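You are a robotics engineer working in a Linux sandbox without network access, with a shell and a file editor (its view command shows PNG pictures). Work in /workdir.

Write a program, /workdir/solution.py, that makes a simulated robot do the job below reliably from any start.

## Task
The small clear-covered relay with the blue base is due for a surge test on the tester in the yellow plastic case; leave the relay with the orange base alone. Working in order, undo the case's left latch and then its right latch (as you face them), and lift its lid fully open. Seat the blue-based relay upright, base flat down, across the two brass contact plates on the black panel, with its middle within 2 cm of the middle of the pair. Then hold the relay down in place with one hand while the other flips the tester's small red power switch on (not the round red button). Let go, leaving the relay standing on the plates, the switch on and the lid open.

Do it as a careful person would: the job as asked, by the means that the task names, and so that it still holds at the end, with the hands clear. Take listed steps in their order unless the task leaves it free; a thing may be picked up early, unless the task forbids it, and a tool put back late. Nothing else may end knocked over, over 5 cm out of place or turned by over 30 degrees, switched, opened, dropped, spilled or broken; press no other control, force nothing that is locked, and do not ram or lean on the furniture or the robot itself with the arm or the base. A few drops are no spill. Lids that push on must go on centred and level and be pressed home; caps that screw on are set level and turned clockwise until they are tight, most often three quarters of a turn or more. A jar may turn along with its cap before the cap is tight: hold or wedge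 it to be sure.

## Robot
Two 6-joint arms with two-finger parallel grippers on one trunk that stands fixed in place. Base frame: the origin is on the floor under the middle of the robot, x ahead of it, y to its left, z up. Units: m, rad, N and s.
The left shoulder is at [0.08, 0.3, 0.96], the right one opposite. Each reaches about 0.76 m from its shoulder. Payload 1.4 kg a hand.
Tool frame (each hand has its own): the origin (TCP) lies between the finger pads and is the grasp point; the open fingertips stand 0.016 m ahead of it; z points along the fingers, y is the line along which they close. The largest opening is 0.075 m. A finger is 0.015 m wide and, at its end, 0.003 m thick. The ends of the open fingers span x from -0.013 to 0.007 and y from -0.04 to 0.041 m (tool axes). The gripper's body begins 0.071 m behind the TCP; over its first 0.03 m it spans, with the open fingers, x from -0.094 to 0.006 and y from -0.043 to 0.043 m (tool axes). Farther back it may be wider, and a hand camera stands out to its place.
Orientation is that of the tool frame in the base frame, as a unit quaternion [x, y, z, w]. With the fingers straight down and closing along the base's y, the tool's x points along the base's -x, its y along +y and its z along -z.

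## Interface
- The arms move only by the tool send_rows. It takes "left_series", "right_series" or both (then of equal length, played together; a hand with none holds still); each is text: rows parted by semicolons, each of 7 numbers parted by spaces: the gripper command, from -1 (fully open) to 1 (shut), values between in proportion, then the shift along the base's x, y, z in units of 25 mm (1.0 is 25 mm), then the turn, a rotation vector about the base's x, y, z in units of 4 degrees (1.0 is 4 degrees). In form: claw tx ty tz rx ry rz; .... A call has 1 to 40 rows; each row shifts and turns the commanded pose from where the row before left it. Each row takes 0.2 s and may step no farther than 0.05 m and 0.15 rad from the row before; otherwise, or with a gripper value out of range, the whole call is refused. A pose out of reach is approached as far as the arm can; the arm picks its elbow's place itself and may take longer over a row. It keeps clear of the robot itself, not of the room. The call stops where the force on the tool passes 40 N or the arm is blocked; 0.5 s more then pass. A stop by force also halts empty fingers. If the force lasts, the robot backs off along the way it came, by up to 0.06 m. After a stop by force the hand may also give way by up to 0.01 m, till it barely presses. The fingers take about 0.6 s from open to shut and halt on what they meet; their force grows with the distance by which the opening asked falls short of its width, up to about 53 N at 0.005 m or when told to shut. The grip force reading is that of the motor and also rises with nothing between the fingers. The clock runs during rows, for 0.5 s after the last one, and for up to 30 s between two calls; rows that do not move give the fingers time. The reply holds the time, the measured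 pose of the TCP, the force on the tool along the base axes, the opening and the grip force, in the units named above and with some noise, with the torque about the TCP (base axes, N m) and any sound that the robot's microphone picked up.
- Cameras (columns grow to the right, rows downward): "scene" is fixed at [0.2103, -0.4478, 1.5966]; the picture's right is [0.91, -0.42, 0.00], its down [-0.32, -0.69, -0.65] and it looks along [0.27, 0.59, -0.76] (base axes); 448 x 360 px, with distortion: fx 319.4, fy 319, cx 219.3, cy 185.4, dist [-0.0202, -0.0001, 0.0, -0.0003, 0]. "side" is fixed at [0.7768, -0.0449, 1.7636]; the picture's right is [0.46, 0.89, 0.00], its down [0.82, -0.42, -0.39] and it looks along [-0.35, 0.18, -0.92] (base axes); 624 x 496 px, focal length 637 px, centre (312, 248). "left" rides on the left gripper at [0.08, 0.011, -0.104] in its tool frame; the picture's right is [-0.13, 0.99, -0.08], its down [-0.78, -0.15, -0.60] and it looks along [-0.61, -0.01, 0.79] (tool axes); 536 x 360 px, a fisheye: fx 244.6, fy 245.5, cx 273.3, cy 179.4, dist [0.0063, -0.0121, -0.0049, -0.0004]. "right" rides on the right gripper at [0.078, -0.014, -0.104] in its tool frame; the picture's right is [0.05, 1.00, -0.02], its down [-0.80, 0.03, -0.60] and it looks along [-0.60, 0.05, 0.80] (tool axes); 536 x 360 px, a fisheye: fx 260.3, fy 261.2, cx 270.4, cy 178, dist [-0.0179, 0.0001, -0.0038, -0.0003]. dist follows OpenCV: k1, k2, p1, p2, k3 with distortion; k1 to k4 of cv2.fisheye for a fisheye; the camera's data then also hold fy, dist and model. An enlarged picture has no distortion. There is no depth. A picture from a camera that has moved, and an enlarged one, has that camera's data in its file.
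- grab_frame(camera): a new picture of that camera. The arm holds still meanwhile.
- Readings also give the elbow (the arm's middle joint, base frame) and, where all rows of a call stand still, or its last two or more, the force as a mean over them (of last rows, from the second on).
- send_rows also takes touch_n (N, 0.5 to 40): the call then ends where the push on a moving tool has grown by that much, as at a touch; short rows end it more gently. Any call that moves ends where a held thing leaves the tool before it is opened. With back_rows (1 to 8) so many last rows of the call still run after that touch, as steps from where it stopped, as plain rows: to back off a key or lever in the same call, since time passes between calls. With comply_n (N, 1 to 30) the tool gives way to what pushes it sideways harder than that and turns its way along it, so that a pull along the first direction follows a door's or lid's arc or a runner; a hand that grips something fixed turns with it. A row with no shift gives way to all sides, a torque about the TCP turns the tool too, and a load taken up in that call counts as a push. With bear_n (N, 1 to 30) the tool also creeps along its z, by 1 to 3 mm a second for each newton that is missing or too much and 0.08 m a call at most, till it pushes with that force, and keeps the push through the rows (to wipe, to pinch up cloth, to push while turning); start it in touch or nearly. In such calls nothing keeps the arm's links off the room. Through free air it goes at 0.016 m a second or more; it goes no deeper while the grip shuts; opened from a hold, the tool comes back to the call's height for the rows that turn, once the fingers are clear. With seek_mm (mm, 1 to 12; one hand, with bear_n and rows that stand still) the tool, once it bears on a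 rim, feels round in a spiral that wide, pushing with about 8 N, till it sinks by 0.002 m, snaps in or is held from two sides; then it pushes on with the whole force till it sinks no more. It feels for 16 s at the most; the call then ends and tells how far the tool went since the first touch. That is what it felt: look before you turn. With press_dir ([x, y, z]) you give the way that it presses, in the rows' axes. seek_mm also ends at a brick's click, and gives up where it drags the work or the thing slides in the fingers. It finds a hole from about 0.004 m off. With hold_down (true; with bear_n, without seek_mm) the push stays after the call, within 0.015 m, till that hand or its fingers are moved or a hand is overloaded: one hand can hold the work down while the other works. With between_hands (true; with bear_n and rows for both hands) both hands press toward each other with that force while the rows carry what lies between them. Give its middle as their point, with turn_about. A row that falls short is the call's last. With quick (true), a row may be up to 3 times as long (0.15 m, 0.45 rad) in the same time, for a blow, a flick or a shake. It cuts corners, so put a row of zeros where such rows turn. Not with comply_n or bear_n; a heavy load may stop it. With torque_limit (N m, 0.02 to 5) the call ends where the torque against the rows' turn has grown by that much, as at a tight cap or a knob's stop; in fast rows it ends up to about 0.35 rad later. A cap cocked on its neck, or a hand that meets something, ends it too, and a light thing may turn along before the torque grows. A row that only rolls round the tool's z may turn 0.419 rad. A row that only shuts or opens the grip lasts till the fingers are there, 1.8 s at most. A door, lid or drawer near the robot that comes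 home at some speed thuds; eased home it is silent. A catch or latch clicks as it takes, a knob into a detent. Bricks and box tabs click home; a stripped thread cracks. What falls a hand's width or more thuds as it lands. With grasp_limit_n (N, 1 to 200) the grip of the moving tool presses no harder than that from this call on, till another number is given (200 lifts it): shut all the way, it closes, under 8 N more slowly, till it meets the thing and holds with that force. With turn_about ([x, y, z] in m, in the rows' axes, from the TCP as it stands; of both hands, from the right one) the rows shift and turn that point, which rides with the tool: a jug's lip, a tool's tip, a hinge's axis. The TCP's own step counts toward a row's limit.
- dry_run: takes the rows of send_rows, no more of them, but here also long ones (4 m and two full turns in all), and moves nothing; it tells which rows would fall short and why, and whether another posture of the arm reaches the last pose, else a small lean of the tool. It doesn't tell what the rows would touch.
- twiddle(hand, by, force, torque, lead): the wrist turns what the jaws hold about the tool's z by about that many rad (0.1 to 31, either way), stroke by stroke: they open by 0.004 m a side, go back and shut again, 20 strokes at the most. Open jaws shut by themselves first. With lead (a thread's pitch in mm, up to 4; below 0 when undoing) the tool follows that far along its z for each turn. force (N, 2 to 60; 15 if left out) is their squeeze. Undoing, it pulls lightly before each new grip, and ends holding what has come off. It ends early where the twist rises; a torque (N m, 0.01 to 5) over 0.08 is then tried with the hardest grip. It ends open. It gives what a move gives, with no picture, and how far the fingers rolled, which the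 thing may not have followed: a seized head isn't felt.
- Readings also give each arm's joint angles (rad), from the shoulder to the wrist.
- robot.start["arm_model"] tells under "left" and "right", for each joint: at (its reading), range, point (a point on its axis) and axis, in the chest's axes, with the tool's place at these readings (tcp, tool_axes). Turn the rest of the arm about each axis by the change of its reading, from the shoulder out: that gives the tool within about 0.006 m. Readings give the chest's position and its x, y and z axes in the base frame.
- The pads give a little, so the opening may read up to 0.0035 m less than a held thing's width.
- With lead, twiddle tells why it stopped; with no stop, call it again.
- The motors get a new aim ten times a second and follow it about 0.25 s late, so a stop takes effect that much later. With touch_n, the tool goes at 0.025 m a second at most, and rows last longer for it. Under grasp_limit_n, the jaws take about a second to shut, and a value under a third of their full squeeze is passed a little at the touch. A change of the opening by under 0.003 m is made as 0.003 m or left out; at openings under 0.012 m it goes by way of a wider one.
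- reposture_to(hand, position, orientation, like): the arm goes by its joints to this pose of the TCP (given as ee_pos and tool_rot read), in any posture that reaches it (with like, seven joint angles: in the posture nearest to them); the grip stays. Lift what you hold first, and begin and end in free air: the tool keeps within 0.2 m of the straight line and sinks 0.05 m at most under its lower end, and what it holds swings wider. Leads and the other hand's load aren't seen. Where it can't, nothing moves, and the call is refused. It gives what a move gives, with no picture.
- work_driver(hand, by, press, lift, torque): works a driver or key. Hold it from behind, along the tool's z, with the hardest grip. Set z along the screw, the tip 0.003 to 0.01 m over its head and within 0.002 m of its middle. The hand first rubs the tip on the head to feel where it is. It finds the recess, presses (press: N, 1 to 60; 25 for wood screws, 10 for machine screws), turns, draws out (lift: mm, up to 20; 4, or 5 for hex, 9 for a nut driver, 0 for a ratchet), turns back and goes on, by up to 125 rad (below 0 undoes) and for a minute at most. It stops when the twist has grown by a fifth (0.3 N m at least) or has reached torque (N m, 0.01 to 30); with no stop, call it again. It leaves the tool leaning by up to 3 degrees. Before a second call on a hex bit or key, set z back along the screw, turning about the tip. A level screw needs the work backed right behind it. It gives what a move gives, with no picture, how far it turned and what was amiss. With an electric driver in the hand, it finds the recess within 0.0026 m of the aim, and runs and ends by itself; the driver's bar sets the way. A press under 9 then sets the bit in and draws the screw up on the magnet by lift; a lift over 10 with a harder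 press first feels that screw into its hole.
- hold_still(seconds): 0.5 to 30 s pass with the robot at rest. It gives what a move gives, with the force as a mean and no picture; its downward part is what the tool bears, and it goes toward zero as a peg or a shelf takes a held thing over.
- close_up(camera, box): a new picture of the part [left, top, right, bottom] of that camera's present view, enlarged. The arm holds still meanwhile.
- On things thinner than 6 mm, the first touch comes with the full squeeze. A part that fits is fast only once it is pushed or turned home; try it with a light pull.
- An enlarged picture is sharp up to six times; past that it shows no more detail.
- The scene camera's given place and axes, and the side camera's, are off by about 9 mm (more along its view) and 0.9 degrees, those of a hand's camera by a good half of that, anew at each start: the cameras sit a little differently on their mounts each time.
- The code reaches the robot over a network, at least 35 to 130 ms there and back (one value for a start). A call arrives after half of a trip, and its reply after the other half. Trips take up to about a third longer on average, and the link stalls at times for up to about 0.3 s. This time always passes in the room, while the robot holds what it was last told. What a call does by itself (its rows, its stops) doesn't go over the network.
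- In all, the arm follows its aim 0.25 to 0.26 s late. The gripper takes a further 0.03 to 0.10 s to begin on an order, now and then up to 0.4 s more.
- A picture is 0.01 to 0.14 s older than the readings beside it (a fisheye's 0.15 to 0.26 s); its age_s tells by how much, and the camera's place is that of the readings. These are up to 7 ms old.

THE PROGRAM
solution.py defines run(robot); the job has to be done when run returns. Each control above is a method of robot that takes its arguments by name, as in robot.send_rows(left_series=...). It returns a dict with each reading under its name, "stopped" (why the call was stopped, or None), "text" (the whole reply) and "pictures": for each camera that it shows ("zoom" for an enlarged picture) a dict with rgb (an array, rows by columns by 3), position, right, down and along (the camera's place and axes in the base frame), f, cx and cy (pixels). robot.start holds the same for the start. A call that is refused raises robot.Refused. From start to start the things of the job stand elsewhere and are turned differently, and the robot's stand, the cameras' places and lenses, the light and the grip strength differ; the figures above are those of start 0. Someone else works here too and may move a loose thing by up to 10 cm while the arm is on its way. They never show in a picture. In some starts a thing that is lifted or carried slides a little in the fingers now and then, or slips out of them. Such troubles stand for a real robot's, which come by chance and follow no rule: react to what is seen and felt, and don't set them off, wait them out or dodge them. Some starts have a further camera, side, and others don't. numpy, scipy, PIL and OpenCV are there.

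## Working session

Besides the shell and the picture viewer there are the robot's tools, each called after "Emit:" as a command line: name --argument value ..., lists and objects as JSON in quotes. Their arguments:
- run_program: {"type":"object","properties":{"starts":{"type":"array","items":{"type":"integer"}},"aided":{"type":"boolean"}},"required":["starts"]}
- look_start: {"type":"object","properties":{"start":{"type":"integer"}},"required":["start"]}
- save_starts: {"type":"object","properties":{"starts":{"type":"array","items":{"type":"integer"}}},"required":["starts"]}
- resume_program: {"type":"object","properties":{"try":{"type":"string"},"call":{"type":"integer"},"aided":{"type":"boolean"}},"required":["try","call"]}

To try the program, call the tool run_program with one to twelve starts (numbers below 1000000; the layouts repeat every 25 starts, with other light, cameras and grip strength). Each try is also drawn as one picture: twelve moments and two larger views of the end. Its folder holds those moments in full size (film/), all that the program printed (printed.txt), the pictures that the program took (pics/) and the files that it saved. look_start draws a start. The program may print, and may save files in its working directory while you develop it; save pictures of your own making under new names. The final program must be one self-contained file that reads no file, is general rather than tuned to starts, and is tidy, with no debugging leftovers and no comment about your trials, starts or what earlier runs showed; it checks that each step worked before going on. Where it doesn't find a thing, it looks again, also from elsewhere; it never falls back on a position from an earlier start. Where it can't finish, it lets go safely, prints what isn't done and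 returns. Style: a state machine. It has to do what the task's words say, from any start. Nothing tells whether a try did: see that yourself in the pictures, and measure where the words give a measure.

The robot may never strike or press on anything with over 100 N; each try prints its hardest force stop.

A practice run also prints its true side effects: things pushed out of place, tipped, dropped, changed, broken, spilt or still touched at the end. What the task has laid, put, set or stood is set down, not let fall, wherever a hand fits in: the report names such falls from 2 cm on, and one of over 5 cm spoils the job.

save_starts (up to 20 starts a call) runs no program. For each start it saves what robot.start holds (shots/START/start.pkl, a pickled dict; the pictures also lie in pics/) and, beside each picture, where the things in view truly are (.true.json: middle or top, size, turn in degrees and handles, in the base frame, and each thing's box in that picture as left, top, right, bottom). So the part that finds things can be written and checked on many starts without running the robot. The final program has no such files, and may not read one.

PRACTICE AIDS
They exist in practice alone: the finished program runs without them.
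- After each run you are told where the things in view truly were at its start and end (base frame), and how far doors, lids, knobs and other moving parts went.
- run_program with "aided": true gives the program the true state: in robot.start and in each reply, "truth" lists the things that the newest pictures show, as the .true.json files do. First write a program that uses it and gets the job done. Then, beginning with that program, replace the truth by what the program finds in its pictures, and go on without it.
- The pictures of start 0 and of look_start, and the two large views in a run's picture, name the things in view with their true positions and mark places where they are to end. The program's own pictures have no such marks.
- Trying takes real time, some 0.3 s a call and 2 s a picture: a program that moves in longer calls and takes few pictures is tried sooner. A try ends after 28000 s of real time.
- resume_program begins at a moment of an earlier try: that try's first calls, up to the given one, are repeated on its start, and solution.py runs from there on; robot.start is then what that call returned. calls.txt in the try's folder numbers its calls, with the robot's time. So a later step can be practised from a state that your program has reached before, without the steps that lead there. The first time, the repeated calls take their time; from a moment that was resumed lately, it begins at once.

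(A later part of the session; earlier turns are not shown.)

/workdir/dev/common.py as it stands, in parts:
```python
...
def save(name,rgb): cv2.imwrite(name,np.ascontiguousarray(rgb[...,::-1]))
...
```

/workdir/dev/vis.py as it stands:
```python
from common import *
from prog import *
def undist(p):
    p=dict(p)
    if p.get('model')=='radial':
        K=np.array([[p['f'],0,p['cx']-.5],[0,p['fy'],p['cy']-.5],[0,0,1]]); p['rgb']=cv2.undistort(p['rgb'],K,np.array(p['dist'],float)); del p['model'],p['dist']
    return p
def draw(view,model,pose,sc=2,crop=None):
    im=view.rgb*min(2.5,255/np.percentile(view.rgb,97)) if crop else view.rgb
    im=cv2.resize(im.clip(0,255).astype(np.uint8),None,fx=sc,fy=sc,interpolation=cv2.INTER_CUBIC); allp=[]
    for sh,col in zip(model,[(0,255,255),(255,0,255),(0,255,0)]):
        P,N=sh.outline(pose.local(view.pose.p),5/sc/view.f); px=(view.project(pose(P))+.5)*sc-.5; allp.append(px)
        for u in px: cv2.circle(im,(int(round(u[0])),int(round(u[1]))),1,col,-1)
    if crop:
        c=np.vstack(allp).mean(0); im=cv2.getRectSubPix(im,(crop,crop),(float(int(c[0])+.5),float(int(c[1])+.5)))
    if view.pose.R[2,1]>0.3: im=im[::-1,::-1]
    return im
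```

Emit:
run_program --starts '[200,201,202,203,204,205,206,207,208,209,210,211]'

```text
start 200: the program ran to its end; ended at 379 s after 199 calls; force stops 0; side effects: none; picture: runs/037_start200/film.png
truly, at the start (base frame, m): surge counter tester left latch middle [0.521, 0.219, 0.86], turned to 0.0 degrees (shut 0.0, open 168.0); surge counter tester right latch middle [0.59, 0.034, 0.86], turned to 0.0 degrees (shut 0.0, open 168.0); surge counter tester lid middle [0.671, 0.17, 0.886], turned to -0.0 degrees (shut 0.0, open 105.0); 24 volt relay middle [0.526, -0.088, 0.783], turned -70.0 degrees; 110 volt relay middle [0.639, -0.147, 0.783], turned -128.0 degrees; deep black case left latch middle [0.694, -0.305, 0.975], turned to 0.0 degrees (shut 0.0, open 168.0); surge counter tester middle [0.651, 0.162, 0.804], turned -70.0 degrees; deep black case left handle middle [0.782, -0.131, 0.858], turned to -0.0 degrees (shut 0.0, open 90.0)
truly, at the end (base frame, m): surge counter tester left latch middle [0.51, 0.212, 0.784], turned to 168.0 degrees (shut 0.0, open 168.0); surge counter tester right latch middle [0.584, 0.029, 0.784], turned to 168.0 degrees (shut 0.0, open 168.0); surge counter tester lid middle [0.826, 0.234, 0.955], turned to 105.0 degrees (shut 0.0, open 105.0); 24 volt relay middle [0.701, 0.097, 0.867], turned -18.0 degrees; counter tester contact pad top [0.694, 0.099, 0.838], turned -68.0 degrees; surge counter tester power switch middle [0.599, 0.25, 0.849], turned to 18.0 degrees (shut -18.0, open 18.0); surge counter tester fire button middle [0.609, 0.189, 0.841], slid to -0.0 (shut 0.0, open 0.004)
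truly, parts that move: surge counter tester left latch turns from 0 (shut) to 168 (open) degrees: 0 at the start, 0 to 168 on the way, 168 at the end; surge counter tester right latch turns from 0 (shut) to 168 (open) degrees: 0 at the start, 0 to 168 on the way, 168 at the end; surge counter tester lid turns from 0 (shut) to 105 (open) degrees: -0 at the start, -0 to 105 on the way, 105 at the end; deep black case left latch turns from 0 (shut) to 168 (open) degrees: 0 at the start, 0 to 0 on the way, 0 at the end; deep black case left handle turns from 0 (shut) to 90 (open) degrees: -0 at the start, -0 to -0 on the way, -0 at the end; surge counter tester power switch turns from -18 (shut) to 18 (open) degrees: -18 at the start, -18 to 18 on the way, 18 at the end; surge counter tester fire button slides from 0 (shut) to 4 (open) mm: -0 at the start, -0 to -0 on the way, -0 at the end

start 201: the program ran to its end; ended at 333 s after 167 calls; force stops 0; side effects: none; picture: runs/037_start201/film.png
truly, at the start (base frame, m): surge counter tester left latch middle [0.507, 0.029, 0.86], turned to 0.0 degrees (shut 0.0, open 168.0); surge counter tester right latch middle [0.627, -0.129, 0.86], turned to 0.0 degrees (shut 0.0, open 168.0); surge counter tester lid middle [0.665, 0.024, 0.885], turned to -0.0 degrees (shut 0.0, open 105.0); 24 volt relay middle [0.397, -0.035, 0.782], turned -33.0 degrees; 110 volt relay middle [0.572, -0.248, 0.782], turned -136.0 degrees; deep black case left latch middle [0.603, -0.412, 0.975], turned to 0.0 degrees (shut 0.0, open 168.0); deep black case left handle middle [0.715, -0.252, 0.858], turned to -0.0 degrees (shut 0.0, open 90.0); flat black case right latch middle [0.244, 0.621, 0.878],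 turned to 0.0 degrees (shut 0.0, open 168.0); surge counter tester middle [0.648, 0.011, 0.803], turned -53.0 degrees
truly, at the end (base frame, m): surge counter tester left latch middle [0.5, 0.023, 0.784], turned to 168.0 degrees (shut 0.0, open 168.0); surge counter tester right latch middle [0.618, -0.136, 0.784], turned to 168.0 degrees (shut 0.0, open 168.0); surge counter tester lid middle [0.801, 0.123, 0.955], turned to 105.0 degrees (shut 0.0, open 105.0); 24 volt relay middle [0.707, -0.038, 0.866], turned -69.0 degrees; counter tester contact pad top [0.707, -0.04, 0.837], turned -53.0 degrees; surge counter tester power switch middle [0.577, 0.082, 0.849], turned to 18.0 degrees (shut -18.0, open 18.0); deep black case left latch middle [0.603, -0.412, 0.975], turned to 0.0 degrees (shut 0.0, open 168.0); 110 volt relay middle [0.572, -0.248, 0.782], turned -136.0 degrees; surge counter tester fire button middle [0.602, 0.025, 0.841], slid to -0.0 (shut 0.0, open 0.004)
truly, parts that move: surge counter tester left latch turns from 0 (shut) to 168 (open) degrees: 0 at the start, 0 to 168 on the way, 168 at the end; surge counter tester right latch turns from 0 (shut) to 168 (open) degrees: 0 at the start, 0 to 168 on the way, 168 at the end; surge counter tester lid turns from 0 (shut) to 105 (open) degrees: -0 at the start, -0 to 105 on the way, 105 at the end; deep black case left latch turns from 0 (shut) to 168 (open) degrees: 0 at the start, 0 to 0 on the way, 0 at the end; deep black case left handle turns from 0 (shut) to 90 (open) degrees: -0 at the start, -0 to -0 on the way, -0 at the end; flat black case right latch turns from 0 (shut) to 168 (open) degrees: 0 at the start, 0 to 0 on the way, 0 at the end; deep black case lid turns from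 0 (shut) to 100 (open) degrees: -0 at the start, -0 to -0 on the way, -0 at the end; surge counter tester power switch turns from -18 (shut) to 18 (open) degrees: -18 at the start, -18 to 18 on the way, 18 at the end

start 202: the program ran to its end; ended at 548 s after 273 calls; force stops 1, the hardest at 40 N; side effects: none; picture: runs/037_start202/film.png
truly, at the start (base frame, m): surge counter tester left latch middle [0.488, 0.073, 0.851], turned to 0.0 degrees (shut 0.0, open 168.0); surge counter tester right latch middle [0.61, -0.083, 0.851], turned to 0.0 degrees (shut 0.0, open 168.0); surge counter tester lid middle [0.646, 0.071, 0.877], turned to -0.0 degrees (shut 0.0, open 105.0); 24 volt relay middle [0.4, -0.076, 0.774], turned -115.0 degrees; 110 volt relay middle [0.518, -0.223, 0.774], turned -141.0 degrees; deep black case left latch middle [0.534, -0.389, 0.966], turned to 0.0 degrees (shut 0.0, open 168.0); surge counter tester middle [0.629, 0.057, 0.795], turned -52.0 degrees; deep black case left handle middle [0.66, -0.24, 0.849], turned to -0.0 degrees (shut 0.0, open 90.0)
truly, at the end (base frame, m): surge counter tester left latch middle [0.489, 0.077, 0.775], turned to 167.9 degrees (shut 0.0, open 168.0); surge counter tester right latch middle [0.605, -0.084, 0.775], turned to 168.0 degrees (shut 0.0, open 168.0); surge counter tester lid middle [0.792, 0.172, 0.947], turned to 105.0 degrees (shut 0.0, open 105.0); 24 volt relay middle [0.694, 0.01, 0.858], turned -40.0 degrees; counter tester contact pad top [0.695, 0.011, 0.829], turned -54.0 degrees; surge counter tester power switch middle [0.568, 0.135, 0.84], turned to 18.0 degrees (shut -18.0, open 18.0); deep black case left latch middle [0.534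, -0.389, 0.966], turned to 0.0 degrees (shut 0.0, open 168.0); 110 volt relay middle [0.518, -0.223, 0.774], turned -141.0 degrees; surge counter tester fire button middle [0.592, 0.078, 0.832], slid to -0.0 (shut 0.0, open 0.004)
truly, parts that move: surge counter tester left latch turns from 0 (shut) to 168 (open) degrees: 0 at the start, 0 to 168 on the way, 167.9 at the end; surge counter tester right latch turns from 0 (shut) to 168 (open) degrees: 0 at the start, 0 to 168 on the way, 168 at the end; surge counter tester lid turns from 0 (shut) to 105 (open) degrees: -0 at the start, -0 to 105 on the way, 105 at the end; deep black case left latch turns from 0 (shut) to 168 (open) degrees: 0 at the start, 0 to 0 on the way, 0 at the end; deep black case left handle turns from 0 (shut) to 90 (open) degrees: -0 at the start, -0 to -0 on the way, -0 at the end; deep black case lid turns from 0 (shut) to 100 (open) degrees: -0 at the start, -0 to -0 on the way, -0 at the end; surge counter tester power switch turns from -18 (shut) to 18 (open) degrees: -18 at the start, -18 to 18 on the way, 18 at the end; surge counter tester fire button slides from 0 (shut) to 4 (open) mm: -0 at the start, -0 to -0 on the way, -0 at the end
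Setback in undoing the left latch: the right arm was stopped: stopped in row 1 (right hand): the force on the tool passed its limit at 40 N (the readings are from after the stop); the commanded pose is now the measured one.

start 203: the program ran to its end; ended at 414 s after 195 calls; force stops 0; side effects: none; picture: runs/037_start203/film.png
truly, at the start (base frame, m): surge counter tester left latch middle [0.541, -0.26, 0.863], turned to 0.0 degrees (shut 0.0, open 168.0); surge counter tester right latch middle [0.473, -0.446, 0.863], turned to 0.0 degrees (shut 0.0, open 168.0); surge counter tester lid middle [0.623, -0.395, 0.889], turned to -0.0 degrees (shut 0.0, open 105.0); 24 volt relay middle [0.38, -0.335, 0.786], turned -100.0 degrees; surge counter tester middle [0.602, -0.388, 0.807], turned -110.0 degrees; flat black case right latch middle [0.658, 0.348, 0.881], turned to 0.0 degrees (shut 0.0, open 168.0); 110 volt relay middle [0.369, -0.552, 0.786], turned 180.0 degrees; deep black case left handle middle [0.469, -0.654, 0.861], turned to -0.0 degrees (shut 0.0, open 90.0); flat black case handle middle [0.689, 0.53, 0.798], turned to -0.0 degrees (shut 0.0, open 90.0); deep black case left latch middle [0.277, -0.693, 0.978], turned to 0.0 degrees (shut 0.0, open 168.0)
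truly, at the end (base frame, m): surge counter tester left latch middle [0.531, -0.252, 0.788], turned to 168.0 degrees (shut 0.0, open 168.0); surge counter tester right latch middle [0.467, -0.44, 0.788], turned to 168.0 degrees (shut 0.0, open 168.0); surge counter tester lid middle [0.784, -0.442, 0.959], turned to 105.0 degrees (shut 0.0, open 105.0); 24 volt relay middle [0.605, -0.463, 0.87], turned -18.0 degrees; counter tester contact pad top [0.597, -0.458, 0.841], turned -109.0 degrees; surge counter tester power switch middle [0.623, -0.282, 0.853], turned to 18.0 degrees (shut -18.0, open 18.0); deep black case left latch middle [0.277, -0.693, 0.978], turned to 0.0 degrees (shut 0.0, open 168.0); surge counter tester fire button middle [0.591, -0.335, 0.845], slid to -0.0 (shut 0.0, open 0.004); 110 volt relay middle [0.369, -0.552, 0.786], turned 180.0 degrees; deep black case left handle middle [0.469, -0.654, 0.861], turned to -0.0 degrees (shut 0.0, open 90.0); surge counter tester middle [0.6, -0.38, 0.807], turned -109.0 degrees
truly, parts that move: surge counter tester left latch turns from 0 (shut) to 168 (open) degrees: 0 at the start, 0 to 168 on the way, 168 at the end; surge counter tester right latch turns from 0 (shut) to 168 (open) degrees: 0 at the start, 0 to 168 on the way, 168 at the end; surge counter tester lid turns from 0 (shut) to 105 (open) degrees: -0 at the start, -0 to 105 on the way, 105 at the end; flat black case right latch turns from 0 (shut) to 168 (open) degrees: 0 at the start, 0 to 0 on the way, 0 at the end; deep black case left handle turns from 0 (shut) to 90 (open) degrees: -0 at the start, -0 to -0 on the way, -0 at the end; flat black case handle turns from 0 (shut) to 90 (open) degrees: -0 at the start, -0 to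 -0 on the way, -0 at the end; deep black case left latch turns from 0 (shut) to 168 (open) degrees: 0 at the start, 0 to 0 on the way, 0 at the end; deep black case lid turns from 0 (shut) to 100 (open) degrees: -0 at the start, -0 to -0 on the way, -0 at the end
The lid's swing ended early: the right arm was stopped: stopped in row 35 (right hand): the held thing left the tool; the commanded pose is now the measured one.
The lid's swing ended early: the right arm was stopped: stopped in row 15 (right hand): the held thing left the tool; the commanded pose is now the measured one.

start 204: the program ran to its end; ended at 337 s after 166 calls; force stops 0; side effects: none; picture: runs/037_start204/film.png
truly, at the start (base frame, m): surge counter tester left latch middle [0.512, -0.263, 0.863], turned to 0.0 degrees (shut 0.0, open 168.0); surge counter tester right latch middle [0.438, -0.447, 0.863], turned to 0.0 degrees (shut 0.0, open 168.0); surge counter tester lid middle [0.589, -0.401, 0.889], turned to -0.0 degrees (shut 0.0, open 105.0); 24 volt relay middle [0.229, -0.399, 0.786], turned 172.0 degrees; flat black case right latch middle [0.595, 0.336, 0.881], turned to 0.0 degrees (shut 0.0, open 168.0); surge counter tester middle [0.569, -0.393, 0.807], turned -112.0 degrees; 110 volt relay middle [0.323, -0.566, 0.786], turned -180.0 degrees; flat black case handle middle [0.625, 0.518, 0.798], turned to -0.0 degrees (shut 0.0, open 90.0); deep black case left handle middle [0.424, -0.668, 0.861], turned to -0.0 degrees (shut 0.0, open 90.0); flat black case lid middle [0.799, 0.491, 0.914], turned to -0.0 degrees (shut 0.0, open 100.0); deep black case left latch middle [0.233, -0.707, 0.978], turned to 0.0 degrees (shut 0.0, open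 168.0)
truly, at the end (base frame, m): surge counter tester left latch middle [0.503, -0.256, 0.787], turned to 168.0 degrees (shut 0.0, open 168.0); surge counter tester right latch middle [0.429, -0.44, 0.787], turned to 168.0 degrees (shut 0.0, open 168.0); surge counter tester lid middle [0.746, -0.46, 0.958], turned to 105.0 degrees (shut 0.0, open 105.0); 24 volt relay middle [0.562, -0.465, 0.87], turned -119.0 degrees; counter tester contact pad top [0.557, -0.466, 0.841], turned -112.0 degrees; surge counter tester power switch middle [0.593, -0.292, 0.852], turned to 18.0 degrees (shut -18.0, open 18.0); surge counter tester fire button middle [0.558, -0.342, 0.844], slid to -0.0 (shut 0.0, open 0.004); 110 volt relay middle [0.323, -0.566, 0.786], turned -180.0 degrees; deep black case left latch middle [0.233, -0.707, 0.978], turned to 0.0 degrees (shut 0.0, open 168.0); deep black case left handle middle [0.424, -0.668, 0.861], turned to -0.0 degrees (shut 0.0, open 90.0); surge counter tester middle [0.565, -0.388, 0.807], turned -112.0 degrees; flat black case right latch middle [0.595, 0.336, 0.881], turned to 0.0 degrees (shut 0.0, open 168.0)
truly, parts that move: surge counter tester left latch turns from 0 (shut) to 168 (open) degrees: 0 at the start, 0 to 168 on the way, 168 at the end; surge counter tester right latch turns from 0 (shut) to 168 (open) degrees: 0 at the start, 0 to 168 on the way, 168 at the end; surge counter tester lid turns from 0 (shut) to 105 (open) degrees: -0 at the start, -0 to 105 on the way, 105 at the end; flat black case right latch turns from 0 (shut) to 168 (open) degrees: 0 at the start, 0 to 0 on the way, 0 at the end; flat black case handle turns from 0 (shut) to 90 (open) degrees: -0 at the start, -0 to -0 on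 the way, -0 at the end; deep black case left handle turns from 0 (shut) to 90 (open) degrees: -0 at the start, -0 to -0 on the way, -0 at the end; flat black case lid turns from 0 (shut) to 100 (open) degrees: -0 at the start, -0 to -0 on the way, -0 at the end; deep black case left latch turns from 0 (shut) to 168 (open) degrees: 0 at the start, 0 to 0 on the way, 0 at the end

start 205: the program ran to its end; ended at 412 s after 193 calls; force stops 0; side effects: none; picture: runs/037_start205/film.png
truly, at the start (base frame, m): surge counter tester left latch middle [0.511, 0.152, 0.863], turned to 0.0 degrees (shut 0.0, open 168.0); surge counter tester right latch middle [0.614, -0.017, 0.863], turned to 0.0 degrees (shut 0.0, open 168.0); surge counter tester lid middle [0.668, 0.132, 0.889], turned to -0.0 degrees (shut 0.0, open 105.0); 24 volt relay middle [0.517, -0.171, 0.786], turned 98.0 degrees; deep black case left latch middle [0.653, -0.313, 0.978], turned to 0.0 degrees (shut 0.0, open 168.0); 110 volt relay middle [0.61, -0.153, 0.786], turned -132.0 degrees; surge counter tester middle [0.649, 0.12, 0.807], turned -59.0 degrees; deep black case left handle middle [0.753, -0.146, 0.861], turned to -0.0 degrees (shut 0.0, open 90.0)
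truly, at the end (base frame, m): surge counter tester left latch middle [0.499, 0.148, 0.788], turned to 159.4 degrees (shut 0.0, open 168.0); surge counter tester right latch middle [0.603, -0.021, 0.787], turned to 168.0 degrees (shut 0.0, open 168.0); surge counter tester lid middle [0.814, 0.216, 0.958], turned to 105.0 degrees (shut 0.0, open 105.0); 24 volt relay middle [0.707, 0.066, 0.87], turned 162.0 degrees; counter tester contact pad top [0.702, 0.064, 0.841], turned -60.0 degrees; surge counter tester power switch middle [0.588, 0.2, 0.852], turned to 18.0 degrees (shut -18.0, open 18.0); surge counter tester fire button middle [0.606, 0.141, 0.844], slid to -0.0 (shut 0.0, open 0.004); deep black case left latch middle [0.653, -0.313, 0.978], turned to 0.0 degrees (shut 0.0, open 168.0)
truly, parts that move: surge counter tester left latch turns from 0 (shut) to 168 (open) degrees: 0 at the start, 0 to 168 on the way, 159.4 at the end; surge counter tester right latch turns from 0 (shut) to 168 (open) degrees: 0 at the start, 0 to 168 on the way, 168 at the end; surge counter tester lid turns from 0 (shut) to 105 (open) degrees: -0 at the start, -0 to 105 on the way, 105 at the end; deep black case left latch turns from 0 (shut) to 168 (open) degrees: 0 at the start, 0 to 0 on the way, 0 at the end; deep black case left handle turns from 0 (shut) to 90 (open) degrees: -0 at the start, -0 to -0 on the way, -0 at the end; deep black case lid turns from 0 (shut) to 100 (open) degrees: -0 at the start, -0 to -0 on the way, -0 at the end; surge counter tester power switch turns from -18 (shut) to 18 (open) degrees: -18 at the start, -18 to 18 on the way, 18 at the end; surge counter tester fire button slides from 0 (shut) to 4 (open) mm: -0 at the start, -0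 to -0 on the way, -0 at the end

start 206: the program ran to its end; ended at 421 s after 206 calls; force stops 0; side effects: none; picture: runs/037_start206/film.png
truly, at the start (base frame, m): surge counter tester left latch middle [0.343, 0.481, 0.864], turned to 0.0 degrees (shut 0.0, open 168.0); surge counter tester right latch middle [0.541, 0.495, 0.864], turned to 0.0 degrees (shut 0.0, open 168.0); surge counter tester lid middle [0.434, 0.611, 0.89], turned to -0.0 degrees (shut 0.0, open 105.0); 24 volt relay middle [0.498, 0.283, 0.787], turned 41.0 degrees; surge counter tester middle [0.435, 0.589, 0.808], turned 4.0 degrees
truly, at the end (base frame, m): surge counter tester left latch middle [0.344, 0.478, 0.791], turned to 152.7 degrees (shut 0.0, open 168.0); surge counter tester right latch middle [0.542, 0.469, 0.789], turned to 165.6 degrees (shut 0.0, open 168.0); surge counter tester lid middle [0.47, 0.779, 0.96], turned to 105.0 degrees (shut 0.0, open 105.0); 24 volt relay middle [0.537, 0.6, 0.871], turned 4.0 degrees; counter tester contact pad top [0.53, 0.601, 0.842], turned -5.0 degrees; surge counter tester power switch middle [0.352, 0.577, 0.853], turned to -18.0 degrees (shut -18.0, open 18.0); surge counter tester fire button middle [0.411, 0.566, 0.845], slid to -0.0 (shut 0.0, open 0.004); surge counter tester middle [0.453, 0.585, 0.808], turned -5.0 degrees
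truly, parts that move: surge counter tester left latch turns from 0 (shut) to 168 (open) degrees: 0 at the start, 0 to 168 on the way, 152.7 at the end; surge counter tester right latch turns from 0 (shut) to 168 (open) degrees: 0 at the start, 0 to 168 on the way, 165.6 at the end; surge counter tester lid turns from 0 (shut) to 105 (open) degrees: -0 at the start, -0 to 105 on the way, 105 at the end; deep black case left handle turns from 0 (shut) to 90 (open) degrees: -0 at the start, -0 to -0 on the way, -0 at the end; deep black case left latch turns from 0 (shut) to 168 (open) degrees: 0 at the start, 0 to 0 on the way, 0 at the end; deep black case lid turns from 0 (shut) to 100 (open) degrees: -0 at the start, -0 to -0 on the way, -0 at the end; surge counter tester power switch turns from -18 (shut) to 18 (open) degrees: -18 at the start, -18 to -16.1 on the way, -18 at the end; surge counter tester fire button slides from 0 (shut) to 4 (open) mm: -0 at the start, -0 to -0 on the way, -0 at the end

start 207: the program ran to its end; ended at 374 s after 174 calls; force stops 0; side effects: none; picture: runs/037_start207/film.png
truly, at the start (base frame, m): surge counter tester left latch middle [0.504, -0.315, 0.863], turned to 0.0 degrees (shut 0.0, open 168.0); surge counter tester right latch middle [0.429, -0.498, 0.863], turned to 0.0 degrees (shut 0.0, open 168.0); surge counter tester lid middle [0.58, -0.453, 0.888], turned to -0.0 degrees (shut 0.0, open 105.0); 24 volt relay middle [0.299, -0.57, 0.785], turned -56.0 degrees; 110 volt relay middle [0.345, -0.628, 0.785], turned -176.0 degrees; deep black case left latch middle [0.263, -0.774, 0.978], turned to 0.0 degrees (shut 0.0, open 168.0); flat black case right latch middle [0.643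, 0.424, 0.881], turned to 0.0 degrees (shut 0.0, open 168.0); deep black case left handle middle [0.451, -0.723, 0.861], turned to -0.0 degrees (shut 0.0, open 90.0); flat black case handle middle [0.662, 0.608, 0.797], turned to -0.0 degrees (shut 0.0, open 90.0); surge counter tester middle [0.56, -0.445, 0.806], turned -113.0 degrees
truly, at the end (base frame, m): surge counter tester left latch middle [0.497, -0.309, 0.787], turned to 168.0 degrees (shut 0.0, open 168.0); surge counter tester right latch middle [0.422, -0.492, 0.787], turned to 168.0 degrees (shut 0.0, open 168.0); surge counter tester lid middle [0.738, -0.515, 0.958], turned to 105.0 degrees (shut 0.0, open 105.0); 24 volt relay middle [0.562, -0.515, 0.869], turned -37.0 degrees; counter tester contact pad top [0.55, -0.519, 0.84], turned -112.0 degrees; surge counter tester power switch middle [0.587, -0.345, 0.852], turned to 18.0 degrees (shut -18.0, open 18.0); surge counter tester fire button middle [0.552, -0.395, 0.844], slid to -0.0 (shut 0.0, open 0.004); 110 volt relay middle [0.345, -0.628, 0.785], turned -176.0 degrees; surge counter tester middle [0.558, -0.441, 0.806], turned -112.0 degrees; deep black case left latch middle [0.263, -0.774, 0.978], turned to 0.0 degrees (shut 0.0, open 168.0); deep black case left handle middle [0.451, -0.723, 0.861], turned to -0.0 degrees (shut 0.0, open 90.0)
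truly, parts that move: surge counter tester left latch turns from 0 (shut) to 168 (open) degrees: 0 at the start, 0 to 168 on the way, 168 at the end; surge counter tester right latch turns from 0 (shut) to 168 (open) degrees: 0 at the start, 0 to 168 on the way, 168 at the end; surge counter tester lid turns from 0 (shut) to 105 (open) degrees: -0 at the start, -0 to 105 on the way, 105 at the end; deep black case left latch turns from 0 (shut) to 168 (open) degrees: 0 at the start, 0 to 0 on the way, 0 at the end; flat black case right latch turns from 0 (shut) to 168 (open) degrees: 0 at the start, 0 to 0 on the way, 0 at the end; deep black case left handle turns from 0 (shut) to 90 (open) degrees: -0 at the start, -0 to -0 on the way, -0 at the end; flat black case handle turns from 0 (shut) to 90 (open) degrees: -0 at the start, -0 to -0 on the way, -0 at the end; deep black case lid turns from 0 (shut) to 100 (open) degrees: -0 at the start, -0 to -0 on the way, -0 at the end

start 208: the program ran to its end; ended at 275 s after 130 calls; force stops 0; side effects: none; picture: runs/037_start208/film.png
truly, at the start (base frame, m): surge counter tester left latch middle [0.445, 0.121, 0.853], turned to 0.0 degrees (shut 0.0, open 168.0); surge counter tester right latch middle [0.558, -0.042, 0.853], turned to 0.0 degrees (shut 0.0, open 168.0); surge counter tester lid middle [0.603, 0.11, 0.879], turned to -0.0 degrees (shut 0.0, open 105.0); 24 volt relay middle [0.4, -0.048, 0.776], turned -90.0 degrees; 110 volt relay middle [0.533, -0.198, 0.776], turned -132.0 degrees; deep black case left latch middle [0.576, -0.36, 0.968], turned to 0.0 degrees (shut 0.0, open 168.0); surge counter tester middle [0.585, 0.098, 0.797], turned -55.0 degrees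; deep black case left handle middle [0.676, -0.193, 0.851], turned to -0.0 degrees (shut 0.0, open 90.0); deep black case middle [0.803, -0.399, 0.855], turned -58.0 degrees; flat black case right latch middle [0.142, 0.651, 0.871], turned to 0.0 degrees (shut 0.0, open 168.0); deep black case lid middle [0.803, -0.399, 1.015], turned to -0.0 degrees (shut 0.0, open 100.0)
truly, at the end (base frame, m): surge counter tester left latch middle [0.445, 0.122, 0.778], turned to 168.0 degrees (shut 0.0, open 168.0); surge counter tester right latch middle [0.557, -0.041, 0.778], turned to 168.0 degrees (shut 0.0, open 168.0); surge counter tester lid middle [0.75, 0.211, 0.949], turned to 105.0 degrees (shut 0.0, open 105.0); 24 volt relay middle [0.652, 0.051, 0.86], turned -122.0 degrees; counter tester contact pad top [0.649, 0.051, 0.831], turned -56.0 degrees; surge counter tester power switch middle [0.525, 0.178, 0.843], turned to 18.0 degrees (shut -18.0, open 18.0); deep black case left latch middle [0.576, -0.36, 0.968], turned to 0.0 degrees (shut 0.0, open 168.0); surge counter tester fire button middle [0.547, 0.121, 0.835], slid to -0.0 (shut 0.0, open 0.004); 110 volt relay middle [0.533, -0.198, 0.776], turned -132.0 degrees; surge counter tester middle [0.589, 0.101, 0.797], turned -56.0 degrees
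truly, parts that move: surge counter tester left latch turns from 0 (shut) to 168 (open) degrees: 0 at the start, 0 to 168 on the way, 168 at the end; surge counter tester right latch turns from 0 (shut) to 168 (open) degrees: 0 at the start, 0 to 168 on the way, 168 at the end; surge counter tester lid turns from 0 (shut) to 105 (open) degrees: -0 at the start, -0 to 105 on the way, 105 at the end; deep black case left latch turns from 0 (shut) to 168 (open) degrees: 0 at the start, 0 to 0 on the way, 0 at the end; deep black case left handle turns from 0 (shut) to 90 (open) degrees: -0 at the start, -0 to -0 on the way, -0 at the end; flat black case right latch turns from 0 (shut) to 168 (open) degrees: 0 at the start, 0 to 0 on the way, 0 at the end; deep black case lid turns from 0 (shut) to 100 (open) degrees: -0 at the start, -0 to -0 on the way, -0 at the end; surge counter tester power switch turns from -18 (shut) to 18 (open) degrees: -18 at the start, -18 to 18 on the way, 18 at the end

start 209: the program ran to its end; ended at 518 s after 245 calls; force stops 0; side effects: none; picture: runs/037_start209/film.png
truly, at the start (base frame, m): surge counter tester left latch middle [0.446, 0.019, 0.858], turned to 0.0 degrees (shut 0.0, open 168.0); surge counter tester right latch middle [0.564, -0.14, 0.858], turned to 0.0 degrees (shut 0.0, open 168.0); surge counter tester lid middle [0.603, 0.013, 0.884], turned to -0.0 degrees (shut 0.0, open 105.0); 24 volt relay middle [0.441, -0.143, 0.781], turned -71.0 degrees; 110 volt relay middle [0.504, -0.248, 0.781], turned -139.0 degrees; deep black case left latch middle [0.527, -0.413, 0.973], turned to 0.0 degrees (shut 0.0, open 168.0); deep black case left handle middle [0.647, -0.259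, 0.856], turned to -0.0 degrees (shut 0.0, open 90.0); surge counter tester middle [0.586, 0.0, 0.802], turned -53.0 degrees
truly, at the end (base frame, m): surge counter tester left latch middle [0.436, 0.019, 0.782], turned to 168.0 degrees (shut 0.0, open 168.0); surge counter tester right latch middle [0.552, -0.142, 0.782], turned to 168.0 degrees (shut 0.0, open 168.0); surge counter tester lid middle [0.739, 0.114, 0.954], turned to 105.0 degrees (shut 0.0, open 105.0); 24 volt relay middle [0.648, -0.044, 0.865], turned -70.0 degrees; counter tester contact pad top [0.642, -0.048, 0.836], turned -54.0 degrees; surge counter tester power switch middle [0.515, 0.076, 0.847], turned to 18.0 degrees (shut -18.0, open 18.0); deep black case left latch middle [0.527, -0.413, 0.973], turned to 0.0 degrees (shut 0.0, open 168.0); 110 volt relay middle [0.504, -0.248, 0.781], turned -139.0 degrees; surge counter tester fire button middle [0.539, 0.019, 0.839], slid to -0.0 (shut 0.0, open 0.004); deep black case left handle middle [0.647, -0.259, 0.856], turned to -0.0 degrees (shut 0.0, open 90.0)
truly, parts that move: surge counter tester left latch turns from 0 (shut) to 168 (open) degrees: 0 at the start, 0 to 168 on the way, 168 at the end; surge counter tester right latch turns from 0 (shut) to 168 (open) degrees: 0 at the start, 0 to 168 on the way, 168 at the end; surge counter tester lid turns from 0 (shut) to 105 (open) degrees: -0 at the start, -0 to 105 on the way, 105 at the end; deep black case left latch turns from 0 (shut) to 168 (open) degrees: 0 at the start, 0 to 0 on the way, 0 at the end; deep black case left handle turns from 0 (shut) to 90 (open) degrees: -0 at the start, -0 to -0 on the way, -0 at the end; deep black case lid turns from 0 (shut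) to 100 (open) degrees: -0 at the start, -0 to -0 on the way, -0 at the end; surge counter tester power switch turns from -18 (shut) to 18 (open) degrees: -18 at the start, -18 to 18 on the way, 18 at the end; surge counter tester fire button slides from 0 (shut) to 4 (open) mm: -0 at the start, -0 to -0 on the way, -0 at the end
The lid's swing ended early: the left arm was stopped: stopped in row 4 (left hand): the held thing left the tool; the commanded pose is now the measured one.
Setback in opening the lid: the fingers missed the lid's keeper.

start 210: the program ran to its end; ended at 471 s after 222 calls; force stops 0; side effects: none; picture: runs/037_start210/film.png
truly, at the start (base frame, m): surge counter tester left latch middle [0.497, 0.036, 0.851], turned to 0.0 degrees (shut 0.0, open 168.0); surge counter tester right latch middle [0.596, -0.136, 0.851], turned to 0.0 degrees (shut 0.0, open 168.0); surge counter tester lid middle [0.653, 0.011, 0.877], turned to -0.0 degrees (shut 0.0, open 105.0); 24 volt relay middle [0.521, -0.151, 0.774], turned -51.0 degrees; 110 volt relay middle [0.576, -0.271, 0.774], turned -136.0 degrees; deep black case left latch middle [0.607, -0.435, 0.966], turned to 0.0 degrees (shut 0.0, open 168.0); deep black case left handle middle [0.719, -0.275, 0.849], turned to -0.0 degrees (shut 0.0, open 90.0); surge counter tester middle [0.635, 0.001, 0.795], turned -60.0 degrees
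truly, at the end (base frame, m): surge counter tester left latch middle [0.493, 0.036, 0.775], turned to 168.0 degrees (shut 0.0, open 168.0); surge counter tester right latch middle [0.589, -0.138, 0.775], turned to 168.0 degrees (shut 0.0, open 168.0); surge counter tester lid middle [0.805, 0.094, 0.947], turned to 105.0 degrees (shut 0.0, open 105.0); 24 volt relay middle [0.692, -0.054, 0.858], turned -70.0 degrees; counter tester contact pad top [0.69, -0.055, 0.829], turned -61.0 degrees; surge counter tester power switch middle [0.578, 0.084, 0.84], turned to 18.0 degrees (shut -18.0, open 18.0); deep black case left latch middle [0.607, -0.435, 0.966], turned to 0.0 degrees (shut 0.0, open 168.0); surge counter tester fire button middle [0.595, 0.025, 0.832], slid to -0.0 (shut 0.0, open 0.004); 110 volt relay middle [0.576, -0.271, 0.774], turned -136.0 degrees
truly, parts that move: surge counter tester left latch turns from 0 (shut) to 168 (open) degrees: 0 at the start, 0 to 168 on the way, 168 at the end; surge counter tester right latch turns from 0 (shut) to 168 (open) degrees: 0 at the start, 0 to 168 on the way, 168 at the end; surge counter tester lid turns from 0 (shut) to 105 (open) degrees: -0 at the start, -0 to 105 on the way, 105 at the end; deep black case left latch turns from 0 (shut) to 168 (open) degrees: 0 at the start, 0 to 0 on the way, 0 at the end; deep black case left handle turns from 0 (shut) to 90 (open) degrees: -0 at the start, -0 to -0 on the way, -0 at the end; deep black case lid turns from 0 (shut) to 100 (open) degrees: -0 at the start, -0 to -0 on the way, -0 at the end; surge counter tester power switch turns from -18 (shut) to 18 (open) degrees: -18 at the start, -18 to 18 on the way, 18 at the end; surge counter tester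 fire button slides from 0 (shut) to 4 (open) mm: -0 at the start, -0 to -0 on the way, -0 at the end
The lid's swing ended early: the left arm was stopped: stopped in row 9 (left hand): the held thing left the tool; the commanded pose is now the measured one.

start 211: the program ran to its end; ended at 386 s after 178 calls; force stops 0; side effects: none; picture: runs/037_start211/film.png
truly, at the start (base frame, m): surge counter tester left latch middle [0.462, -0.277, 0.865], turned to 0.0 degrees (shut 0.0, open 168.0); surge counter tester right latch middle [0.428, -0.473, 0.865], turned to 0.0 degrees (shut 0.0, open 168.0); surge counter tester lid middle [0.567, -0.396, 0.891], turned to -0.0 degrees (shut 0.0, open 105.0); 24 volt relay middle [0.328, -0.508, 0.788], turned -19.0 degrees; 110 volt relay middle [0.328, -0.596, 0.788], turned -174.0 degrees; flat black case right latch middle [0.587, 0.417, 0.883], turned to 0.0 degrees (shut 0.0, open 168.0); deep black case left latch middle [0.253, -0.745, 0.98], turned to 0.0 degrees (shut 0.0, open 168.0); deep black case left handle middle [0.439, -0.686, 0.863], turned to -0.0 degrees (shut 0.0, open 90.0); flat black case handle middle [0.598, 0.601, 0.8], turned to -0.0 degrees (shut 0.0, open 90.0); surge counter tester middle [0.545, -0.392, 0.809], turned -100.0 degrees
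truly, at the end (base frame, m): surge counter tester left latch middle [0.455, -0.274, 0.79], turned to 168.0 degrees (shut 0.0, open 168.0); surge counter tester right latch middle [0.421, -0.469, 0.79], turned to 168.0 degrees (shut 0.0, open 168.0); surge counter tester lid middle [0.735, -0.423, 0.961], turned to 105.0 degrees (shut 0.0, open 105.0); 24 volt relay middle [0.559, -0.465, 0.872], turned 61.0 degrees; counter tester contact pad top [0.552, -0.467, 0.843], turned -100.0 degrees; surge counter tester power switch middle [0.551, -0.29, 0.855], turned to 18.0 degrees (shut -18.0, open 18.0); surge counter tester fire button middle [0.527, -0.346, 0.847], slid to -0.0 (shut 0.0, open 0.004); 110 volt relay middle [0.328, -0.596, 0.788], turned -174.0 degrees; surge counter tester middle [0.543, -0.39, 0.809], turned -100.0 degrees; deep black case left latch middle [0.253, -0.745, 0.98], turned to 0.0 degrees (shut 0.0, open 168.0); deep black case left handle middle [0.439, -0.686, 0.863], turned to -0.0 degrees (shut 0.0, open 90.0)
truly, parts that move: surge counter tester left latch turns from 0 (shut) to 168 (open) degrees: 0 at the start, 0 to 168 on the way, 168 at the end; surge counter tester right latch turns from 0 (shut) to 168 (open) degrees: 0 at the start, 0 to 168 on the way, 168 at the end; surge counter tester lid turns from 0 (shut) to 105 (open) degrees: -0 at the start, -0 to 105 on the way, 105 at the end; flat black case right latch turns from 0 (shut) to 168 (open) degrees: 0 at the start, 0 to 0 on the way, 0 at the end; deep black case left latch turns from 0 (shut) to 168 (open) degrees: 0 at the start, 0 to 0 on the way, 0 at the end; deep black case left handle turns from 0 (shut) to 90 (open) degrees: -0 at the start, -0 to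 -0 on the way, -0 at the end; flat black case handle turns from 0 (shut) to 90 (open) degrees: -0 at the start, -0 to -0 on the way, -0 at the end; surge counter tester power switch turns from -18 (shut) to 18 (open) degrees: -18 at the start, -18 to 18 on the way, 18 at the end
```

```bash
cd /workdir/runs/037_start206 && ls && ls pics | grep png | tr '\n' ' '; sed -n 120,180p calls.txt | cut -c1-150
```

```text
calls.txt
film
film.png
pics
printed.txt
solution.py
000_left.png 000_right.png 000_scene.png 000_side.png 006_side.png 007_scene.png 010_left.png 011_left.png 015_right.png 017_zoom.png 018_zoom.png 020_side.png 022_left.png 037_left.png 039_side.png 042_left.png 056_left.png 059_side.png 061_left.png 074_left.png 075_side.png 076_scene.png 077_side.png 080_left.png 081_zoom.png 085_zoom.png 091_left.png 108_left.png 109_zoom.png 112_side.png 113_side.png 115_left.png 138_side.png 139_side.png 141_left.png 154_side.png 156_right.png 157_zoom.png 160_left.png 161_zoom.png 201_right.png 202_zoom.png 208_side.png 210_left.png 236_side.png 237_side.png 239_left.png 240_zoom.png 120 277.0 s send_rows
121 279.4 s send_rows
122 280.9 s send_rows
123 282.3 s send_rows
124 284.2 s send_rows
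125 286.9 s send_rows
126 287.0 s grab_frame
127 291.1 s send_rows
128 291.2 s grab_frame
129 293.8 s close_up
130 296.3 s send_rows
131 296.4 s grab_frame
132 300.6 s close_up
133 304.3 s send_rows
134 305.1 s send_rows
135 306.0 s send_rows
136 306.9 s send_rows
137 307.7 s send_rows
138 308.5 s send_rows
139 309.4 s send_rows
140 310.2 s send_rows
141 311.1 s send_rows
142 312.0 s send_rows
143 314.2 s send_rows
144 316.9 s send_rows
145 317.8 s send_rows
146 318.7 s send_rows
147 319.6 s send_rows
148 320.4 s send_rows
149 321.3 s send_rows
150 322.1 s send_rows
151 323.0 s send_rows
152 323.8 s send_rows
153 324.7 s send_rows
154 325.5 s send_rows
155 326.4 s send_rows
156 327.2 s send_rows
157 328.1 s send_rows
158 328.9 s send_rows
159 329.9 s send_rows
160 330.7 s send_rows
161 331.6 s send_rows
162 332.4 s send_rows
163 333.3 s send_rows
164 334.1 s send_rows
165 334.9 s send_rows
166 335.8 s send_rows
167 336.6 s send_rows
168 338.1 s send_rows
169 341.2 s send_rows
170 341.4 s grab_frame
171 343.8 s close_up
172 345.7 s send_rows
173 347.2 s send_rows
174 349.4 s send_rows
175 353.1 s send_rows
176 353.3 s grab_frame
177 356.4 s send_rows
178 356.5 s grab_frame
179 360.9 s send_rows
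180 361.9 s send_rows
```

```bash
cd /workdir/runs/037_start206/pics && python3 -c "
from PIL import Image
ims=[Image.open(f) for f in ['156_right.png','157_zoom.png','201_right.png','202_zoom.png']]
W=ims[0].width+ims[1].width+60
o=Image.new('RGB',(W,720))
o.paste(ims[0],(0,0));o.paste(ims[1],(536,0));o.paste(ims[2],(0,360));o.paste(ims[3],(536,360))
o.save('/workdir/dev/v/s.png')"; cat 202_zoom.json | tr -d ' \n'
```

```text
{"position":[0.2569,0.1694,0.9183],"right":[-0.9843,0.0091,-0.1765],"down":[-0.1764,-0.0007,0.9843],"along":[0.0089,0.9999,0.0023],"f":1416.1,"cx":386.3,"cy":541.9,"age_s":0.207}
```

View /workdir/dev/v/s.png

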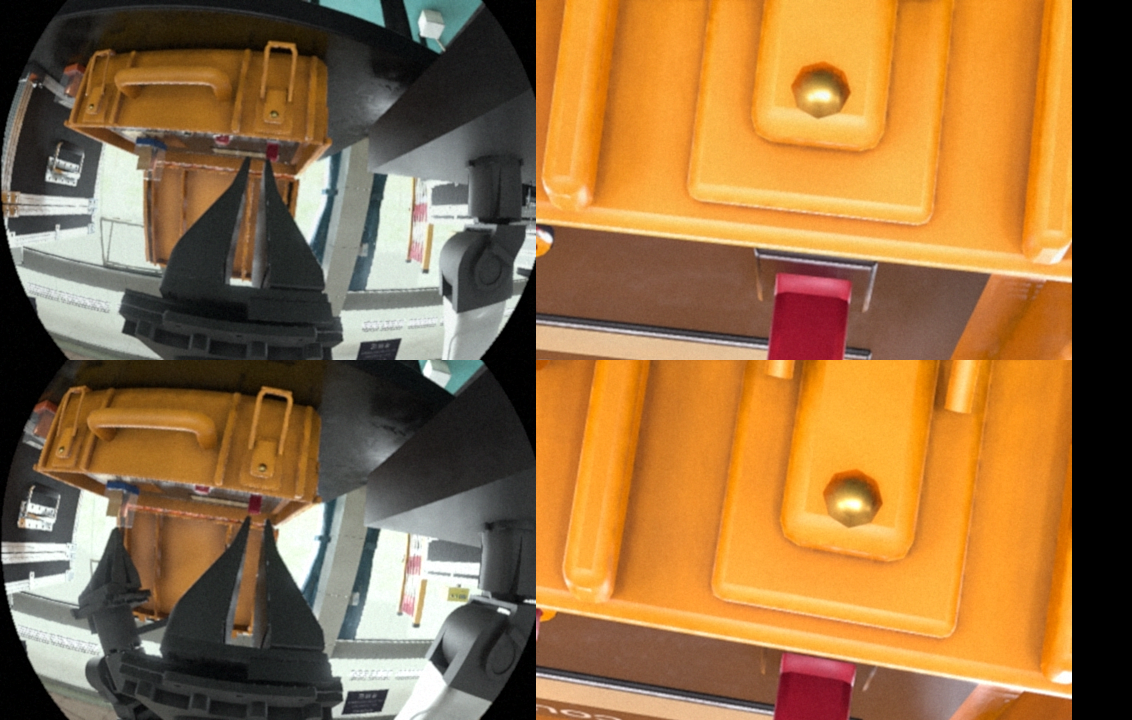

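```bash
cd /workdir/runs/037_start206/pics && for f in 156_right 157_zoom 201_right 202_zoom 160_left 161_zoom; do echo $f $(cat $f.json | tr -d ' \n') $(python3 -c "from PIL import Image;print(Image.open('$f.png').size)"); done; cd ../../036_start153/pics; ls | grep png | tr '\n' ' '; cat /workdir/dev/mkres.py; cd ../../036_start156/pics; ls | grep png | tr '\n' ' '
```

```text
156_right {"position":[0.2678,0.1305,0.9305],"right":[-0.989,0.0235,-0.1454],"down":[-0.144,0.0582,0.9879],"along":[0.0316,0.998,-0.0542],"f":241.3,"cx":273.7,"cy":178.0,"fy":242.2,"dist":[0.0226,-0.0071,-0.0037,-0.0004],"model":"fisheye","age_s":0.214} (536, 360)
157_zoom {"position":[0.2678,0.1305,0.9305],"right":[-0.989,0.0236,-0.1454],"down":[-0.1439,0.0583,0.9879],"along":[0.0318,0.998,-0.0543],"f":1533.4,"cx":282.6,"cy":502.5,"age_s":0.222} (536, 536)
201_right {"position":[0.2568,0.1696,0.9183],"right":[-0.9842,0.0092,-0.177],"down":[-0.1769,-0.0009,0.9842],"along":[0.009,0.9999,0.0025],"f":241.3,"cx":273.7,"cy":178.0,"fy":242.2,"dist":[0.0226,-0.0071,-0.0037,-0.0004],"model":"fisheye","age_s":0.229} (536, 360)
202_zoom {"position":[0.2569,0.1694,0.9183],"right":[-0.9843,0.0091,-0.1765],"down":[-0.1764,-0.0007,0.9843],"along":[0.0089,0.9999,0.0023],"f":1416.1,"cx":386.3,"cy":541.9,"age_s":0.207} (536, 536)
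160_left {"position":[0.3172,0.3872,0.9852],"right":[-0.1676,0.9857,0.0187],"down":[0.38,0.0471,0.9238],"along":[0.9097,0.1619,-0.3824],"f":247.8,"cx":257.9,"cy":175.3,"fy":248.7,"dist":[-0.0204,0.0009,-0.0053,0.0001],"model":"fisheye","age_s":0.207} (536, 360)
161_zoom {"position":[0.3171,0.3872,0.9852],"right":[-0.1677,0.9857,0.0187],"down":[0.38,0.0471,0.9238],"along":[0.9097,0.162,-0.3825],"f":713.1,"cx":245.7,"cy":443.7,"age_s":0.203} (536, 536)
000_left.png 000_right.png 000_scene.png 000_side.png 006_side.png 007_scene.png 010_left.png 014_right.png 015_right.png 017_zoom.png 018_zoom.png 020_side.png 022_right.png 036_right.png 039_side.png 041_right.png 056_right.png 059_side.png 061_right.png 074_right.png 076_side.png 077_scene.png 078_side.png 081_right.png 082_zoom.png 086_zoom.png 093_right.png 109_right.png 110_zoom.png 112_side.png 113_side.png 116_right.png 136_side.png 138_left.png 139_zoom.png 141_right.png 142_zoom.png 173_left.png 174_zoom.png 199_left.png 200_zoom.png 205_side.png 208_right.png 226_side.png 227_side.png 229_right.png 230_zoom.png # usage: mkres.py rundir first last x y z radius : solution.py replays logged calls first..last with close-ups of a tester point between
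from sv import *
d=sys.argv[1]; a,b=int(sys.argv[2]),int(sys.argv[3]); V=views(d); e=[v for n,v in V.items() if n<a][-1]
P=true_case(e['truth'])(mm(*map(float,sys.argv[4:7]))); boxes={}
for c in('side','scene'):
    v=View(load(f'{d}/pics/000_{c}.png')); h=v.f*float(sys.argv[7])*MM/norm(P-v.pose.p); u=v.project(P); boxes[c]=[int(x) for x in np.r_[u-h,u+h]]
rows=[(q['side'],q['rows']) for q in pickle.load(open(d+'/rows.pkl','rb')) if a<=q['n']<=b]
open('/workdir/solution.py','w').write(f'''open('/nonexistent-dev-marker') if False else None
def run(robot):
    for side,rows in [(0,0)]+{rows!r}:
        if side: r=robot.send_rows(**{{side+'_series':rows}}); print(r[side+'_ee_pos'],r[side+'_joint angles'],r.get('heard'))
        for c,b in {boxes!r}.items(): robot.close_up(camera=c,box=b)
    raise SystemExit
''')
000_left.png 000_right.png 000_scene.png 000_side.png 006_side.png 007_scene.png 010_left.png 011_left.png 015_right.png 017_zoom.png 018_zoom.png 020_side.png 022_left.png 036_left.png 039_side.png 041_left.png 056_left.png 058_side.png 061_left.png 074_left.png 075_side.png 076_scene.png 077_side.png 080_left.png 081_zoom.png 085_zoom.png 091_left.png 102_left.png 103_zoom.png 106_side.png 107_side.png 109_left.png 133_side.png 134_side.png 137_left.png 152_side.png 155_right.png 156_zoom.png 158_left.png 159_zoom.png 185_right.png 186_zoom.png 195_side.png 197_left.png 221_side.png 222_side.png 224_left.png 225_zoom.png 
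```

```bash
cd /workdir/runs/037_start206/pics && python3 -c "
from PIL import Image
ims=[Image.open(f) for f in ['157_zoom.png','202_zoom.png','../../036_start156/pics/156_zoom.png','../../036_start156/pics/186_zoom.png']]
o=Image.new('RGB',(1600,400))
for i,m in enumerate(ims): o.paste(m.rotate(180).resize((400,400)),(400*i,0))
o.save('/workdir/dev/v/s.png')"; cat /workdir/dev/sv.py
```

```text
# usage: sv.py run cols scale n1 n2 ... : views of a run with the fits drawn
import sys
from vis import *
def rundir(r): return sorted(glob.glob(f'/workdir/runs/*{r}*'))[-1] if not r.isdigit() else sorted(glob.glob(f'/workdir/runs/*_start{r}'))[-1]
def views(d):
    out={}
    files=sorted((f for f in glob.glob(d+'/pics/*.png') if not f.split('/')[-1].startswith('000')),key=lambda f:int(f.split('/')[-1].split('_')[0]))
    for e,f in zip(pickle.load(open(d+'/views.pkl','rb')),files): e['file']=f; out[e['n']]=e
    return out
def getview(e):
    v=View(load(e['file'])); v.pose=Pose(*e['pose']); v.hidden=[]
    for N in e['hidden']: c=Cone.__new__(Cone); c.normals=N; v.hidden.append(c)
    return v
def true_case(T):
    a,b=(np.array(T[f'surge counter tester {k} latch']['pivot']) for k in('left','right')); hp=np.array(T['surge counter tester lid']['pivot'])
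    y=hp-(a+b)/2; y[2]=0; x=unit(unit(b-a)+np.cross(unit(y),Z)); y=np.cross(Z,x)
    return Pose(hp-0.113*y-0.1*Z,np.c_[x,y,Z])
def show(e,sc):
    v=getview(e); sc=sc*536/v.size[0]*(0.67 if 'zoom' in e['file'] else 1)
    if not e['fits']: return draw(v,[],Pose(),sc)
    who,vp,P,q=e['fits'][-1]; v.pose=Pose(*vp)
    m=relay_model(blue) if who in('blue','orange','look_at_relay','spot') else [Shape(red,[lever(1)])] if 'genexpr' in who else [Shape(red,fingers(.075)[:2])] if who=='calibrate' else tester_model(e['lid'])
    return draw(v,m,Pose(*P),sc)
if __name__=='__main__':
    ims=[]
    for a in sys.argv[4:]:
        r,n=a.split(':') if ':' in a else (sys.argv[1],a)
        ims.append(lab(show(views(rundir(r))[int(n)],float(sys.argv[3])),a))
    sheet(ims,int(sys.argv[2]),'/workdir/dev/v/s.png')
```

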